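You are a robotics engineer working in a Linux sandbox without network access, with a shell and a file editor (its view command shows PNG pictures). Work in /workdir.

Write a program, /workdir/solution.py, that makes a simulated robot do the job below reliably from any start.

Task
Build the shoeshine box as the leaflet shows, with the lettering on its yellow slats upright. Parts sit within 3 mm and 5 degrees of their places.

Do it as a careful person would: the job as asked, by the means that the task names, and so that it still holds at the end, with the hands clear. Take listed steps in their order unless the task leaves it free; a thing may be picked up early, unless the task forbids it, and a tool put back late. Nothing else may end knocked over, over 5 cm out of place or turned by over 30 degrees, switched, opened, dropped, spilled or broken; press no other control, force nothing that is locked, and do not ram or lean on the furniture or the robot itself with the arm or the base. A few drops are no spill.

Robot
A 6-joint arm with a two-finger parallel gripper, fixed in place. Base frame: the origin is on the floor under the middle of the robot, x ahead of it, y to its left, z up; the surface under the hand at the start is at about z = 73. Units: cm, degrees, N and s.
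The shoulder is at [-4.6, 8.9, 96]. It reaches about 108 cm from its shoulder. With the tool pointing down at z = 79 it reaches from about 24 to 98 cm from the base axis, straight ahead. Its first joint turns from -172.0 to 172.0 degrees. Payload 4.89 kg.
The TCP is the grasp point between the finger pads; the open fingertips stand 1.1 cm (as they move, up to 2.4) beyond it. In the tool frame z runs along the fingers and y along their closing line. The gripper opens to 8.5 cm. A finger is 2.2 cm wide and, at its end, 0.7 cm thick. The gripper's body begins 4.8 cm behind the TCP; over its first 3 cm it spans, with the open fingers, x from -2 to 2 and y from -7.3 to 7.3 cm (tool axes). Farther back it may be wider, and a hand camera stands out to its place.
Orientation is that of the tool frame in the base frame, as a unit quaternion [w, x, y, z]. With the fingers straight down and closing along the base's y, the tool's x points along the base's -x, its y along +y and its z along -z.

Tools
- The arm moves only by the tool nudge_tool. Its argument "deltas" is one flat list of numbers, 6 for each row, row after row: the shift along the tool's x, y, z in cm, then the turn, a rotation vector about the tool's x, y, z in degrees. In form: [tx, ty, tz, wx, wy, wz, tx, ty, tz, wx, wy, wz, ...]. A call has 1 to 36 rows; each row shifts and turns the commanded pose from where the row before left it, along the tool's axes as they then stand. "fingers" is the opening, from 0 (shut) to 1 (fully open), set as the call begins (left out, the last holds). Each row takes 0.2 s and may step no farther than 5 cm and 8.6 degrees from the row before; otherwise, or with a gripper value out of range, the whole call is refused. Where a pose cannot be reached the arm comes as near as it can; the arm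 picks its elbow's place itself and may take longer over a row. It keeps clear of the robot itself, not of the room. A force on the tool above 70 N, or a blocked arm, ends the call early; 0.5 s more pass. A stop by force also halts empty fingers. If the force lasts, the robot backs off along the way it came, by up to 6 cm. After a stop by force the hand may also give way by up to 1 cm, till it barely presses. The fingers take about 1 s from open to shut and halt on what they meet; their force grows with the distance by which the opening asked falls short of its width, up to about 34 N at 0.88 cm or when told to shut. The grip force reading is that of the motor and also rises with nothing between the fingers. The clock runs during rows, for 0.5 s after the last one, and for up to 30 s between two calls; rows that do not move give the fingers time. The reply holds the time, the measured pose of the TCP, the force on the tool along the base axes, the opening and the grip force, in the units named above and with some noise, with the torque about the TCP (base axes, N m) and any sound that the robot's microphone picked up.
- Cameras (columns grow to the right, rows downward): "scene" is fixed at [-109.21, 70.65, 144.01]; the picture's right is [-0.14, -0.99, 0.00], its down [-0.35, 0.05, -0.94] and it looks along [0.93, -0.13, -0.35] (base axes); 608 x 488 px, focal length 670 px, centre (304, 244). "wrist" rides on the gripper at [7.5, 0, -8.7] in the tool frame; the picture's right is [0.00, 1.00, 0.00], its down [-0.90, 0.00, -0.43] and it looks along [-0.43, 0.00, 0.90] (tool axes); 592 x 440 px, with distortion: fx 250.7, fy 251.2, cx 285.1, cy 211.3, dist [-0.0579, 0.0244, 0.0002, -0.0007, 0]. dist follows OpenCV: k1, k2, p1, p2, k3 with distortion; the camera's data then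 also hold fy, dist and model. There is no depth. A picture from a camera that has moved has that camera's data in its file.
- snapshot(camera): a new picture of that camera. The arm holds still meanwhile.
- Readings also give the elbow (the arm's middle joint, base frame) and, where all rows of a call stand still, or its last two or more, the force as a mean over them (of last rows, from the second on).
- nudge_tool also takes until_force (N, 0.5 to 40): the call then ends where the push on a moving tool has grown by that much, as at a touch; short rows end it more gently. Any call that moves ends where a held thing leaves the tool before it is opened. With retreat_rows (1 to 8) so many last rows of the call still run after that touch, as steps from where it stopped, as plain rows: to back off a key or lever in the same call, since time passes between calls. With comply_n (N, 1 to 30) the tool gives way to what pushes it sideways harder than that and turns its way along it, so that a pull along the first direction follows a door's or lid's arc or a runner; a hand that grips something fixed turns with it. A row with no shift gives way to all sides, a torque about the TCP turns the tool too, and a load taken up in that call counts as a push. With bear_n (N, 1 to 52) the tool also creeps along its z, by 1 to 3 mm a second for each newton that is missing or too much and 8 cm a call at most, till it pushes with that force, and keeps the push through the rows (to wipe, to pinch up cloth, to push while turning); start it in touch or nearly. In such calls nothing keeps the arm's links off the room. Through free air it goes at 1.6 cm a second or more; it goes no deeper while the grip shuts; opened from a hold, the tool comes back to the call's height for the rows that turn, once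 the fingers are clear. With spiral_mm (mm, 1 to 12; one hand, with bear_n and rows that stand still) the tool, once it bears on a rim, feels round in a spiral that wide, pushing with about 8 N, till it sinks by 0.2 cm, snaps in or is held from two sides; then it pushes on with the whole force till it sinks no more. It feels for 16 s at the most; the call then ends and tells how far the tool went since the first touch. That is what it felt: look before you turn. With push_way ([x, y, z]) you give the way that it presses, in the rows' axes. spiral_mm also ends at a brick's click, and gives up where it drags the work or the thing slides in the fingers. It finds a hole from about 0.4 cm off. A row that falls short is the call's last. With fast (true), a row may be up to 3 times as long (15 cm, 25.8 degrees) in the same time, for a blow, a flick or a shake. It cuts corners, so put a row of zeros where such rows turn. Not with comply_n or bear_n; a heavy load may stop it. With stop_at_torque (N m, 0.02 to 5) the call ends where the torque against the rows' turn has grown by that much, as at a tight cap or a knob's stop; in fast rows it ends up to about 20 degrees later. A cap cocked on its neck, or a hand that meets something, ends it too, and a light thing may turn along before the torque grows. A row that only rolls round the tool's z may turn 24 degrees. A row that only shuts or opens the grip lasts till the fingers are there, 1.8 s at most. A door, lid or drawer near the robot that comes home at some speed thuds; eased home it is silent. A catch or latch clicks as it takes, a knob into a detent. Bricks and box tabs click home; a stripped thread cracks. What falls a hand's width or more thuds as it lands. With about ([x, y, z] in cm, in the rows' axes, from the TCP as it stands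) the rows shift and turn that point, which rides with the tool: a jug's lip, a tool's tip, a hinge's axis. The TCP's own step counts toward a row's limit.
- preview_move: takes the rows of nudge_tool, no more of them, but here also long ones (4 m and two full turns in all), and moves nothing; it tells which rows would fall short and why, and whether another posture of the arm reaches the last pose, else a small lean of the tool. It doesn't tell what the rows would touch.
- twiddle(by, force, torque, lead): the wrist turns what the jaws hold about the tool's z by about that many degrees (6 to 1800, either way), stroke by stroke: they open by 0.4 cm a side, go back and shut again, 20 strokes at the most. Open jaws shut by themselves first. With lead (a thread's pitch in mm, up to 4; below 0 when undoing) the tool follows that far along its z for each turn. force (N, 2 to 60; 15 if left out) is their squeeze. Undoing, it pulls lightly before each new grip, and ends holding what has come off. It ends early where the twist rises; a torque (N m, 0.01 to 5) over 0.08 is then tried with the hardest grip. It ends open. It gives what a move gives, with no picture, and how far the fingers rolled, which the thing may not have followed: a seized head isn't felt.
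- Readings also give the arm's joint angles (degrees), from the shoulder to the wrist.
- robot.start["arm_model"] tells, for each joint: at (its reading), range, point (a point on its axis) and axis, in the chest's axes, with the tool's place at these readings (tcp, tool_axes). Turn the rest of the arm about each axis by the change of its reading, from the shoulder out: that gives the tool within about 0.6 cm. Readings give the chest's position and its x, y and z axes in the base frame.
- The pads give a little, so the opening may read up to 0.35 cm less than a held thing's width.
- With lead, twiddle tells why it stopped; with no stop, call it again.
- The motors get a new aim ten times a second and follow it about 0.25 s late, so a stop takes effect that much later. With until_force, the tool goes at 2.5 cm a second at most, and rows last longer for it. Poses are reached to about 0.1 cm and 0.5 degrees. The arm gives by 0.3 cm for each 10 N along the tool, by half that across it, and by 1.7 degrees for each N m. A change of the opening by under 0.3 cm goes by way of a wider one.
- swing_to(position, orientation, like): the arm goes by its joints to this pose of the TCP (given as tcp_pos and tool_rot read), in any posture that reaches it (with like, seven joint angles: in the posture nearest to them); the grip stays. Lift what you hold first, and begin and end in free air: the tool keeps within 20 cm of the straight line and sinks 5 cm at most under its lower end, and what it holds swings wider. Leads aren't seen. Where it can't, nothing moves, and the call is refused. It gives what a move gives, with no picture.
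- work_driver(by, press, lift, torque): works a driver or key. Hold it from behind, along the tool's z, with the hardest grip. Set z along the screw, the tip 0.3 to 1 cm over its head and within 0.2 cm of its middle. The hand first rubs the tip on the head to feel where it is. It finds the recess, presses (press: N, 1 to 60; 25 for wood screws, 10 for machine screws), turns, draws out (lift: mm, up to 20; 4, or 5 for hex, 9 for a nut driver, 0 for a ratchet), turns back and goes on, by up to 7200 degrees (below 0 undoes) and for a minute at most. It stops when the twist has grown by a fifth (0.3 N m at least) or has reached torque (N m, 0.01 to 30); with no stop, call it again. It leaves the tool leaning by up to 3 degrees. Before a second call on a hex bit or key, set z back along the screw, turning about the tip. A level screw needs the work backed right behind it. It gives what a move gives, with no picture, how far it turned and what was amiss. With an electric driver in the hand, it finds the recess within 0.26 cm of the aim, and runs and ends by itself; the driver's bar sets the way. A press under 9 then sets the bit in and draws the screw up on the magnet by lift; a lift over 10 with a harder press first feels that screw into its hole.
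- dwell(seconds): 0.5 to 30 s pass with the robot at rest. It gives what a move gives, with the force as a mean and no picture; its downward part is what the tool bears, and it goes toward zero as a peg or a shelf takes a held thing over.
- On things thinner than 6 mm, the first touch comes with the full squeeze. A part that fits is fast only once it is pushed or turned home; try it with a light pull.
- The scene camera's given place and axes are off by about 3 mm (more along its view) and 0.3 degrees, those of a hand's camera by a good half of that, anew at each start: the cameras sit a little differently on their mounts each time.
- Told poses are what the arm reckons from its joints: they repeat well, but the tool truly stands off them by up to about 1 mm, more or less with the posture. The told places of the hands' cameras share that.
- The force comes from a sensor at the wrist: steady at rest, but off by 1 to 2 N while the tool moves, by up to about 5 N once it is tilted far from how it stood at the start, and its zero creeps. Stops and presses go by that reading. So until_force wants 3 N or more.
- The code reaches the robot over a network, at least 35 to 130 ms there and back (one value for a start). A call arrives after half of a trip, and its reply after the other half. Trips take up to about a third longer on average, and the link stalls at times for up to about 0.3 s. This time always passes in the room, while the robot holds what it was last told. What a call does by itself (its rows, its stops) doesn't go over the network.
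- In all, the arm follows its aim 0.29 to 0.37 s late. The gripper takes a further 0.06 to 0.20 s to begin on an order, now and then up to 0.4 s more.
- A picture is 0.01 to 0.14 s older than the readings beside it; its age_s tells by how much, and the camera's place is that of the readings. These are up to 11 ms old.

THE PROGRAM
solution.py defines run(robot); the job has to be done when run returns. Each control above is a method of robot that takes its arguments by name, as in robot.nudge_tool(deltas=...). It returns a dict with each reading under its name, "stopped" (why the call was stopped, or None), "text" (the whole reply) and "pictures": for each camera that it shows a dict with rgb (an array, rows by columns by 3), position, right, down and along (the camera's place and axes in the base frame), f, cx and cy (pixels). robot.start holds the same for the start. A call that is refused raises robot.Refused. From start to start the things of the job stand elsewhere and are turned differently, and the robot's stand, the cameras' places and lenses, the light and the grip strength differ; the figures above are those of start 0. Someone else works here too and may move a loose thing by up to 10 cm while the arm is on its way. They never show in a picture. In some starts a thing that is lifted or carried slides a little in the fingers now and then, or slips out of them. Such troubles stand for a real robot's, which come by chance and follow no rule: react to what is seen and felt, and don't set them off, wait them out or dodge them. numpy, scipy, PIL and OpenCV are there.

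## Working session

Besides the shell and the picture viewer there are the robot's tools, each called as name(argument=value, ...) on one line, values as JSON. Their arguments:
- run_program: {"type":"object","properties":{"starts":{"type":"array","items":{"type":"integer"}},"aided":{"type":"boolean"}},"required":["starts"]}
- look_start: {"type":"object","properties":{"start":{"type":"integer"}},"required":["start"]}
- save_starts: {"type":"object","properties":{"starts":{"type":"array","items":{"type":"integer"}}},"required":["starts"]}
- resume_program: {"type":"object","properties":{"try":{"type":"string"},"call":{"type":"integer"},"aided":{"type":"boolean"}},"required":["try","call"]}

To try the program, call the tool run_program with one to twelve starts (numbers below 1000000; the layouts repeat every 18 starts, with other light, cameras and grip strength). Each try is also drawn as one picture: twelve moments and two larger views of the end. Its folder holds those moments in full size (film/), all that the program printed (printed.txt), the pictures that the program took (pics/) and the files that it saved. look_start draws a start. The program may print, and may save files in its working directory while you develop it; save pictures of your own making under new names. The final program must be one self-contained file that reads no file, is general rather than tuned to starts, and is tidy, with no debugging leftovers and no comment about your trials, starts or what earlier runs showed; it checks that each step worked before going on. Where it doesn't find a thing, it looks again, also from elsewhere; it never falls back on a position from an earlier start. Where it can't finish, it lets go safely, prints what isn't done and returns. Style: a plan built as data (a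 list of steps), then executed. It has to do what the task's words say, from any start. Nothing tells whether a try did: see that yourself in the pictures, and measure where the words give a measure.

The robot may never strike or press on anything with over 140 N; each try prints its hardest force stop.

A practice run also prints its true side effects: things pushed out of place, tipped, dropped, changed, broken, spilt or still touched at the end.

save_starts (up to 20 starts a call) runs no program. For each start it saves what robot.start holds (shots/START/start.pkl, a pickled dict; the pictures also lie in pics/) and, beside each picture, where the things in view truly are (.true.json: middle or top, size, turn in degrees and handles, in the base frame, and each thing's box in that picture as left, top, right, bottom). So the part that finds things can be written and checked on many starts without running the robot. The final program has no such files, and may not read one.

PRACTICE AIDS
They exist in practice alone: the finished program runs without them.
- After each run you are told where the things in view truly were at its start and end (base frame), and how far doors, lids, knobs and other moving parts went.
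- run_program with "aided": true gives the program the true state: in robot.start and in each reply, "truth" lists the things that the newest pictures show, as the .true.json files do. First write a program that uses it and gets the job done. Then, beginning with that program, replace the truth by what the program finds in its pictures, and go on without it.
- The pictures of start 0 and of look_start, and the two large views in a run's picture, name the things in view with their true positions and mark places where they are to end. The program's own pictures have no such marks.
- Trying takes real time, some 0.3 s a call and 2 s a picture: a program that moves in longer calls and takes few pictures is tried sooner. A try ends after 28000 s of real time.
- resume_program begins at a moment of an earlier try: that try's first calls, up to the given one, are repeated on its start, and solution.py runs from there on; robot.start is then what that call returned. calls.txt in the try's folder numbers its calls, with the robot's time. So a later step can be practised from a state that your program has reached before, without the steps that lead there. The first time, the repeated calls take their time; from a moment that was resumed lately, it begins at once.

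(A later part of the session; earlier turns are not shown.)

run_program(starts=[18,20,21,25,28,30], aided=true)

```text
start 18: the program ran to its end; ended at 810 s after 391 calls; force stops 0; side effects: sb end0 is still touched; picture: runs/014_start18/film.png
truly, at the start (base frame, cm): floor board middle [48.4, 39.8, 73.8], turned 125.0 degrees; end panel middle [60.5, 23.9, 81.4], turned -45.0 degrees; end panel middle [65.8, 18.6, 81.4], turned -45.0 degrees; yellow slat middle [35.7, 51.2, 73.4], turned 34.0 degrees; notched slat middle [30.1, 62.9, 75.2], turned 46.0 degrees; yellow slat middle [30.3, 57.0, 75.2], turned 45.0 degrees; notched slat middle [23.7, 65.7, 75.2], turned 45.0 degrees; divider middle [72.4, 37.5, 77.6], turned -45.0 degrees; divider middle [75.8, 34.1, 77.6], turned -45.0 degrees; divider middle [79.2, 30.7, 77.6], turned -45.0 degrees; top board middle [20.3, 73.3, 75.1], turned 45.0 degrees; sole tread middle [49.0, 64.7, 74.3], turned -74.0 degrees; heel tread middle [59.9, 55.9, 74.5], turned -124.0 degrees
truly, at the end (base frame, cm): floor board middle [48.4, 39.8, 73.8], turned 125.0 degrees; end panel middle [54.4, 38.1, 103.9], turned 74.0 degrees; end panel middle [65.9, 18.6, 81.4], turned -45.0 degrees; yellow slat middle [69.0, 46.6, 74.8], turned 0.0 degrees; notched slat middle [30.1, 62.9, 75.2], turned 46.0 degrees; yellow slat middle [30.3, 57.0, 75.2], turned 45.0 degrees; notched slat middle [23.7, 65.7, 75.2], turned 45.0 degrees; divider middle [72.4, 37.5, 77.6], turned -45.0 degrees; divider middle [75.8, 34.1, 77.6], turned -45.0 degrees; divider middle [79.2, 30.7, 77.6], turned -45.0 degrees; top board middle [20.3, 73.3, 75.1], turned 45.0 degrees; sole tread middle [49.0, 64.7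, 74.3], turned -74.0 degrees; heel tread middle [59.9, 55.9, 74.5], turned -124.0 degrees
first end panel: the yellow slat is not where it was
first end panel: the floor board is not to be found
first end panel: the floor board is not to be found
first end panel: the end panel is not where it was
first end panel: the end panel slid in the fingers
solution.py", line 1797, in search
    self.review(views[-4:], place, 23.0, 0.45)
    ~~~~~~~~~~~^^^^^^^^^^^^^^^^^^^^^^^^^^^^^^^
  File "solution.py", line 1776, in review
    self.find_box(views, Cloud(views, low, high))
    ~~~~~~~~~~~~~^^^^^^^^^^^^^^^^^^^^^^^^^^^^^^^^
  File "solution.py", line 1765, in find_box
    results = [self.fit_box(views, move, 0.5) for move in [np.eye(4)] + moves]
               ~~~~~~~~~~~~^^^^^^^^^^^^^^^^^^
  File "solution.py", line 2145, in outer
    after(memo, result, *a, **k)
    ~~~~~^^^^^^^^^^^^^^^^^^^^^^^
  File "solution.py", line 2184, in <lambda>
    _wrap(Eyes, "fit_box", after=lambda m, r, e, *a, **k: (r[0] < 0.55 or gap(r[2], e.room.floor.T)[0] > 0.15) and trace("  box", round(r[0], 2), r[1], *_delta(e.room.floor.T, r[2], FLOOR)))
                                                           ~^^^
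TypeError: 'NoneType' object is not subscriptable

start 20: the program ran to its end; ended at 843 s after 422 calls; force stops 0; side effects: none; picture: runs/014_start20/film.png
truly, at the start (base frame, cm): floor board middle [42.3, 45.9, 73.8], turned 162.0 degrees; end panel middle [57.0, 27.4, 81.4], turned -45.0 degrees; end panel middle [62.3, 22.1, 81.4], turned -45.0 degrees; yellow slat middle [29.7, 59.7, 75.2], turned 45.0 degrees; notched slat middle [23.3, 66.1, 75.2], turned 45.0 degrees; yellow slat middle [26.5, 62.9, 75.2], turned 45.0 degrees; notched slat middle [20.1, 69.3, 75.2], turned 45.0 degrees; divider middle [68.9, 41.0, 77.6], turned -45.0 degrees; divider middle [72.3, 37.6, 77.6], turned -45.0 degrees; divider middle [75.7, 34.2, 77.6], turned -45.0 degrees; top board middle [8.4, 75.9, 74.7], turned 4.0 degrees; sole tread middle [42.1, 74.1, 74.5], turned -45.0 degrees; heel tread middle [50.0, 66.6, 74.5], turned -119.0 degrees
truly, at the end (base frame, cm): floor board middle [42.3, 45.9, 73.8], turned 162.0 degrees; end panel middle [52.4, 42.7, 81.3], turned 162.0 degrees; end panel middle [32.2, 49.0, 81.4], turned -18.0 degrees; yellow slat middle [29.7, 59.7, 75.2], turned 45.0 degrees; notched slat middle [23.3, 66.1, 75.2], turned 45.0 degrees; yellow slat middle [26.5, 62.9, 75.2], turned 45.0 degrees; notched slat middle [20.1, 69.3, 75.2], turned 45.0 degrees; divider middle [58.4, 58.5, 77.1], turned -75.0 degrees; divider middle [67.4, 52.5, 77.1], turned -105.0 degrees; divider middle [62.8, 42.0, 77.1], turned -30.0 degrees; top board middle [8.4, 75.9, 74.7], turned 4.0 degrees; sole tread middle [42.1, 74.1, 74.5], turned -45.0 degrees; heel tread middle [50.0, 66.6, 74.5], turned -119.0 degrees
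second end panel: the end panel does not sit in its place
second end panel: the floor board is not to be found
second end panel: the floor board is not to be found
second end panel: no part can be taken to its seat
second end panel: no part can be taken to its seat
second end panel: no part can be taken to its seat
second end panel: no part can be taken to its seat
second end panel: no part can be taken to its seat
second end panel: no part can be taken to its seat
second end panel: no part can be taken to its seat
Not done: second end panel, first yellow slat, second yellow slat, first notched slat, second notched slat, first divider, second divider, third divider, top board, heel tread, sole tread

start 21: the program ran to its end; ended at 1409 s after 604 calls; force stops 0; side effects: none; picture: runs/014_start21/film.png
truly, at the start (base frame, cm): floor board middle [45.5, 50.9, 73.8], turned 176.0 degrees; end panel middle [60.5, 31.0, 81.4], turned -45.0 degrees; end panel middle [65.8, 25.7, 81.4], turned -45.0 degrees; yellow slat middle [33.2, 63.3, 75.2], turned 45.0 degrees; notched slat middle [26.8, 69.6, 75.2], turned 45.0 degrees; yellow slat middle [29.0, 65.5, 75.2], turned 45.0 degrees; notched slat middle [23.7, 72.8, 75.2], turned 45.0 degrees; divider middle [72.4, 44.5, 77.6], turned -45.0 degrees; divider middle [75.8, 41.2, 77.6], turned -45.0 degrees; divider middle [79.2, 37.8, 77.6], turned -45.0 degrees; top board middle [13.2, 82.5, 74.4], turned 36.0 degrees; sole tread middle [48.7, 78.4, 74.2], turned 136.0 degrees; heel tread middle [39.1, 93.6, 74.5], turned -91.0 degrees
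truly, at the end (base frame, cm): floor board middle [45.5, 50.9, 73.8], turned 176.0 degrees; end panel middle [56.1, 50.2, 81.4], turned 176.0 degrees; end panel middle [35.0, 51.6, 81.4], turned -4.0 degrees; yellow slat middle [33.2, 63.3, 75.2], turned 45.0 degrees; notched slat middle [26.8, 69.6, 75.2], turned 45.0 degrees; yellow slat middle [29.0, 65.5, 75.2], turned 45.0 degrees; notched slat middle [23.7, 72.8, 75.2], turned 45.0 degrees; divider middle [72.4, 44.5, 77.6], turned -45.0 degrees; divider middle [75.8, 41.2, 77.6], turned -45.0 degrees; divider middle [79.2, 37.8, 77.6], turned -45.0 degrees; top board middle [13.2, 82.5, 74.4], turned 36.0 degrees; sole tread middle [55.7, 68.8, 74.2], turned 135.0 degrees; heel tread middle [39.1, 93.6, 74.5], turned -91.0 degrees; leaflet middle [76.2, 77.3, 86.3], turned -45.0 degrees
second end panel: the end panel does not sit in its place
second end panel: the floor board is not to be found
second end panel: the floor board is not to be found
second end panel: the floor board is not to be found
second end panel: the floor board is not to be found
second end panel: the floor board is not to be found
second end panel: the floor board is not to be found
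second end panel: the floor board is not to be found
second end panel: the floor board is not to be found
 self.review(views, np.r_[(LOW + HIGH) / 2, TABLE], 75.0, 0.3)
    ~~~~~~~~~~~^^^^^^^^^^^^^^^^^^^^^^^^^^^^^^^^^^^^^^^^^^^^^^^^^^
  File "solution.py", line 1776, in review
    self.find_box(views, Cloud(views, low, high))
    ~~~~~~~~~~~~~^^^^^^^^^^^^^^^^^^^^^^^^^^^^^^^^
  File "solution.py", line 1765, in find_box
    results = [self.fit_box(views, move, 0.5) for move in [np.eye(4)] + moves]
               ~~~~~~~~~~~~^^^^^^^^^^^^^^^^^^
  File "solution.py", line 2145, in outer
    after(memo, result, *a, **k)
    ~~~~~^^^^^^^^^^^^^^^^^^^^^^^
  File "solution.py", line 2184, in <lambda>
    _wrap(Eyes, "fit_box", after=lambda m, r, e, *a, **k: (r[0] < 0.55 or gap(r[2], e.room.floor.T)[0] > 0.15) and trace("  box", round(r[0], 2), r[1], *_delta(e.room.floor.T, r[2], FLOOR)))
                                                           ~^^^
TypeError: 'NoneType' object is not subscriptable

start 25: the program ran to its end; ended at 613 s after 310 calls; force stops 0; side effects: none; picture: runs/014_start25/film.png
truly, at the start (base frame, cm): floor board middle [29.4, 41.0, 73.8], turned 145.0 degrees; end panel middle [46.4, 23.9, 81.4], turned -45.0 degrees; end panel middle [51.7, 18.6, 81.4], turned -45.0 degrees; yellow slat middle [19.1, 56.2, 75.2], turned 45.0 degrees; notched slat middle [12.7, 62.5, 75.2], turned 45.0 degrees; yellow slat middle [15.9, 59.4, 75.2], turned 45.0 degrees; notched slat middle [5.9, 67.0, 74.2], turned 44.0 degrees; divider middle [58.3, 37.5, 77.6], turned -45.0 degrees; divider middle [61.7, 34.1, 77.6], turned -45.0 degrees; divider middle [65.1, 30.7, 77.6], turned -45.0 degrees; top board middle [6.1, 73.4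, 75.1], turned 44.0 degrees; sole tread middle [40.0, 58.6, 74.2], turned -67.0 degrees; heel tread middle [28.8, 88.3, 74.5], turned -42.0 degrees
truly, at the end (base frame, cm): floor board middle [29.6, 41.0, 73.8], turned 145.0 degrees; end panel middle [38.3, 34.9, 81.3], turned 145.0 degrees; end panel middle [13.0, 53.0, 78.0], turned -49.0 degrees; yellow slat middle [19.1, 56.1, 75.2], turned 45.0 degrees; notched slat middle [12.8, 62.5, 75.3], turned 45.0 degrees; yellow slat middle [15.9, 59.4, 75.2], turned 45.0 degrees; notched slat middle [5.8, 67.2, 74.8], turned 45.0 degrees; divider middle [58.3, 37.5, 77.6], turned -45.0 degrees; divider middle [61.7, 34.1, 77.6], turned -45.0 degrees; divider middle [65.1, 30.7, 77.6], turned -45.0 degrees; top board middle [6.0, 73.5, 75.1], turned 44.0 degrees; sole tread middle [40.0, 58.6, 74.2], turned -67.0 degrees; heel tread middle [28.8, 88.3, 74.5], turned -42.0 degrees
first end panel: the fingers missed the notched slat
first end panel: things have shifted about the top board
first end panel: the end panel does not sit in its place
second end panel: the end panel does not sit in its place
second end panel: the end panel does not sit in its place
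second end panel: no part can be taken to its seat
second end panel: no part can be taken to its seat
second end panel: no part can be taken to its seat
second end panel: no part can be taken to its seat
second end panel: no part can be taken to its seat
second end panel: no part can be taken to its seat
second end panel: no part can be taken to its seat
second end panel: no part can be taken to its seat
Not done: second end panel, first yellow slat, second yellow slat, first notched slat, second notched slat, first divider, second divider, third divider, top board, heel tread, sole tread

start 28: the program ran to its end; ended at 505 s after 224 calls; force stops 0; side effects: none; picture: runs/014_start28/film.png
truly, at the start (base frame, cm): floor board middle [45.0, 37.6, 73.8], turned -140.0 degrees; end panel middle [53.5, 16.8, 81.4], turned -45.0 degrees; end panel middle [58.8, 11.5, 81.4], turned -45.0 degrees; yellow slat middle [33.2, 46.6, 74.7], turned 38.0 degrees; notched slat middle [19.8, 55.5, 75.2], turned 45.0 degrees; yellow slat middle [22.9, 52.3, 75.2], turned 45.0 degrees; notched slat middle [16.6, 58.7, 75.2], turned 45.0 degrees; divider middle [65.3, 30.4, 77.6], turned -45.0 degrees; divider middle [68.7, 27.0, 77.6], turned -45.0 degrees; divider middle [72.1, 23.6, 77.6], turned -45.0 degrees; top board middle [13.2, 66.3, 75.1], turned 45.0 degrees; sole tread middle [38.6, 63.5, 74.5], turned -45.0 degrees; heel tread middle [37.6, 84.6, 74.5], turned -148.0 degrees; leaflet middle [71.0, 56.4, 86.3], turned -42.0 degrees
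truly, at the end (base frame, cm): floor board middle [44.9, 37.6, 73.8], turned -140.0 degrees; end panel middle [36.8, 30.8, 81.4], turned 40.0 degrees; end panel middle [58.8, 11.5, 81.4], turned -45.0 degrees; yellow slat middle [33.2, 46.6, 74.7], turned 38.0 degrees; notched slat middle [19.8, 55.5, 75.2], turned 45.0 degrees; yellow slat middle [22.9, 52.3, 75.2], turned 45.0 degrees; notched slat middle [16.6, 58.7, 75.2], turned 45.0 degrees; divider middle [65.3, 30.4, 77.6], turned -45.0 degrees; divider middle [68.7, 27.0, 77.6], turned -45.0 degrees; divider middle [72.1, 23.6, 77.6], turned -45.0 degrees; top board middle [13.2, 66.3, 75.1], turned 45.0 degrees; sole tread middle [38.6, 63.5, 74.5], turned -45.0 degrees; heel tread middle [37.6, 84.6, 74.5], turned -148.0 degrees; leaflet middle [71.0, 56.4, 86.3], turned -42.0 degrees
second end panel: the end panel slipped out of the fingers
second end panel: the floor board is not to be found
second end panel: the floor board is not to be found
solution.py", line 1797, in search
    self.review(views[-4:], place, 23.0, 0.45)
    ~~~~~~~~~~~^^^^^^^^^^^^^^^^^^^^^^^^^^^^^^^
  File "solution.py", line 1776, in review
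    self.find_box(views, Cloud(views, low, high))
    ~~~~~~~~~~~~~^^^^^^^^^^^^^^^^^^^^^^^^^^^^^^^^
  File "solution.py", line 1765, in find_box
    results = [self.fit_box(views, move, 0.5) for move in [np.eye(4)] + moves]
               ~~~~~~~~~~~~^^^^^^^^^^^^^^^^^^
  File "solution.py", line 2145, in outer
    after(memo, result, *a, **k)
    ~~~~~^^^^^^^^^^^^^^^^^^^^^^^
  File "solution.py", line 2184, in <lambda>
    _wrap(Eyes, "fit_box", after=lambda m, r, e, *a, **k: (r[0] < 0.55 or gap(r[2], e.room.floor.T)[0] > 0.15) and trace("  box", round(r[0], 2), r[1], *_delta(e.room.floor.T, r[2], FLOOR)))
                                                           ~^^^
TypeError: 'NoneType' object is not subscriptable

start 30: the program ran to its end; ended at 248 s after 128 calls; force stops 0; side effects: sb end1 is still touched; picture: runs/014_start30/film.png
truly, at the start (base frame, cm): floor board middle [43.7, 40.2, 73.8], turned 55.0 degrees; end panel middle [46.4, 23.9, 81.4], turned -45.0 degrees; end panel middle [51.7, 18.6, 81.4], turned -45.0 degrees; yellow slat middle [32.6, 55.8, 74.7], turned 70.0 degrees; notched slat middle [14.5, 61.5, 75.2], turned 45.0 degrees; yellow slat middle [18.3, 58.8, 75.2], turned 49.0 degrees; notched slat middle [5.4, 66.5, 73.4], turned 45.0 degrees; divider middle [58.3, 37.5, 77.6], turned -45.0 degrees; divider middle [61.7, 34.1, 77.6], turned -45.0 degrees; divider middle [65.1, 30.7, 77.6], turned -45.0 degrees; top board middle [-2.7, 77.9, 73.7], turned -91.0 degrees; sole tread middle [28.4, 80.1, 74.2], turned -48.0 degrees; heel tread middle [35.1, 90.1, 74.5], turned 73.0 degrees
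truly, at the end (base frame, cm): floor board middle [43.7, 40.2, 73.8], turned 55.0 degrees; end panel middle [37.6, 31.5, 81.4], turned 55.0 degrees; end panel middle [49.6, 48.5, 84.6], turned -125.0 degrees; yellow slat middle [32.6, 55.8, 74.7], turned 70.0 degrees; notched slat middle [14.5, 61.5, 75.2], turned 45.0 degrees; yellow slat middle [18.3, 58.8, 75.2], turned 49.0 degrees; notched slat middle [36.5, 45.3, 74.8], turned -125.0 degrees; divider middle [58.3, 37.5, 77.6], turned -45.0 degrees; divider middle [61.7, 34.1, 77.6], turned -45.0 degrees; divider middle [65.1, 30.7, 77.6], turned -45.0 degrees; top board middle [-2.7, 77.9, 73.7], turned -91.0 degrees; sole tread middle [28.4, 80.1, 74.2], turned -48.0 degrees; heel tread middle [35.1, 90.1, 74.5], turned 73.0 degrees; leaflet middle [63.9, 64.5, 86.3], turned -56.0 degrees
first end panel: the end panel does not sit in its place
r[0], 2), r[1], *_delta(e.room.floor.T, r[2], FLOOR)))
                                                                                                                                                         ~~~~~~^^^^^^^^^^^^^^^^^^^^^^^^^^^^^
  File "solution.py", line 2150, in _delta
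    return (apply(B, shape.middle) - apply(A, shape.middle)).round(2), np.degrees(rotvec(B @ inv(A))).round(1)
                                                                                  ~~~~~~^^^^^^^^^^^^
  File "solution.py", line 41, in rotvec
    return Rotation.from_matrix(R[:3, :3]).as_rotvec()
           ~~~~~~~~~~~~~~~~~~~~^^^^^^^^^^^
  File "scipy/spatial/transform/_rotation.pyx", line 1143, in scipy.spatial.transform._rotation.Rotation.from_matrix
ValueError: Non-positive determinant (left-handed or null coordinate frame) in rotation matrix 0: [[ 0. -0.  0.]
 [-0.  0. -0.]
 [ 0. -0.  0.]].
```

```bash
cd /workdir && wc -l src/*.py dev/*.py && ls runs
```

```text
   103 src/a_base.py
   194 src/b_shapes.py
   398 src/c_vision.py
   151 src/d_scene.py
   141 src/e_arm.py
   243 src/f_room.py
   276 src/g_plan.py
   104 src/h_hand.py
   234 src/i_eyes.py
   231 src/j_work.py
    41 dev/colstat.py
   132 dev/debug.py
    32 dev/det.py
    39 dev/exlib.py
    44 dev/fit0.py
    23 dev/lib.py
    24 dev/mkref.py
    15 dev/mont.py
    20 dev/ortho.py
    13 dev/plot.py
    16 dev/t1.py
    19 dev/t2.py
    25 dev/t3.py
    10 dev/t4.py
    36 dev/t5.py
  2564 total
002_start4
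003_start4
004_start4
005_start4
006_start18
006_start19
006_start20
006_start21
006_start23
006_start4
007_start24
007_start25
007_start26
007_start27
007_start28
007_start29
007_start30
007_start31
007_start32
007_start33
007_start34
007_start35
008_start4
009_start4
010_start19
010_start23
010_start28
010_start4
011_start28
012_start19
012_start20
012_start23
012_start28
012_start29
012_start4
013_start19
014_start18
014_start20
014_start21
014_start25
014_start28
014_start30
```

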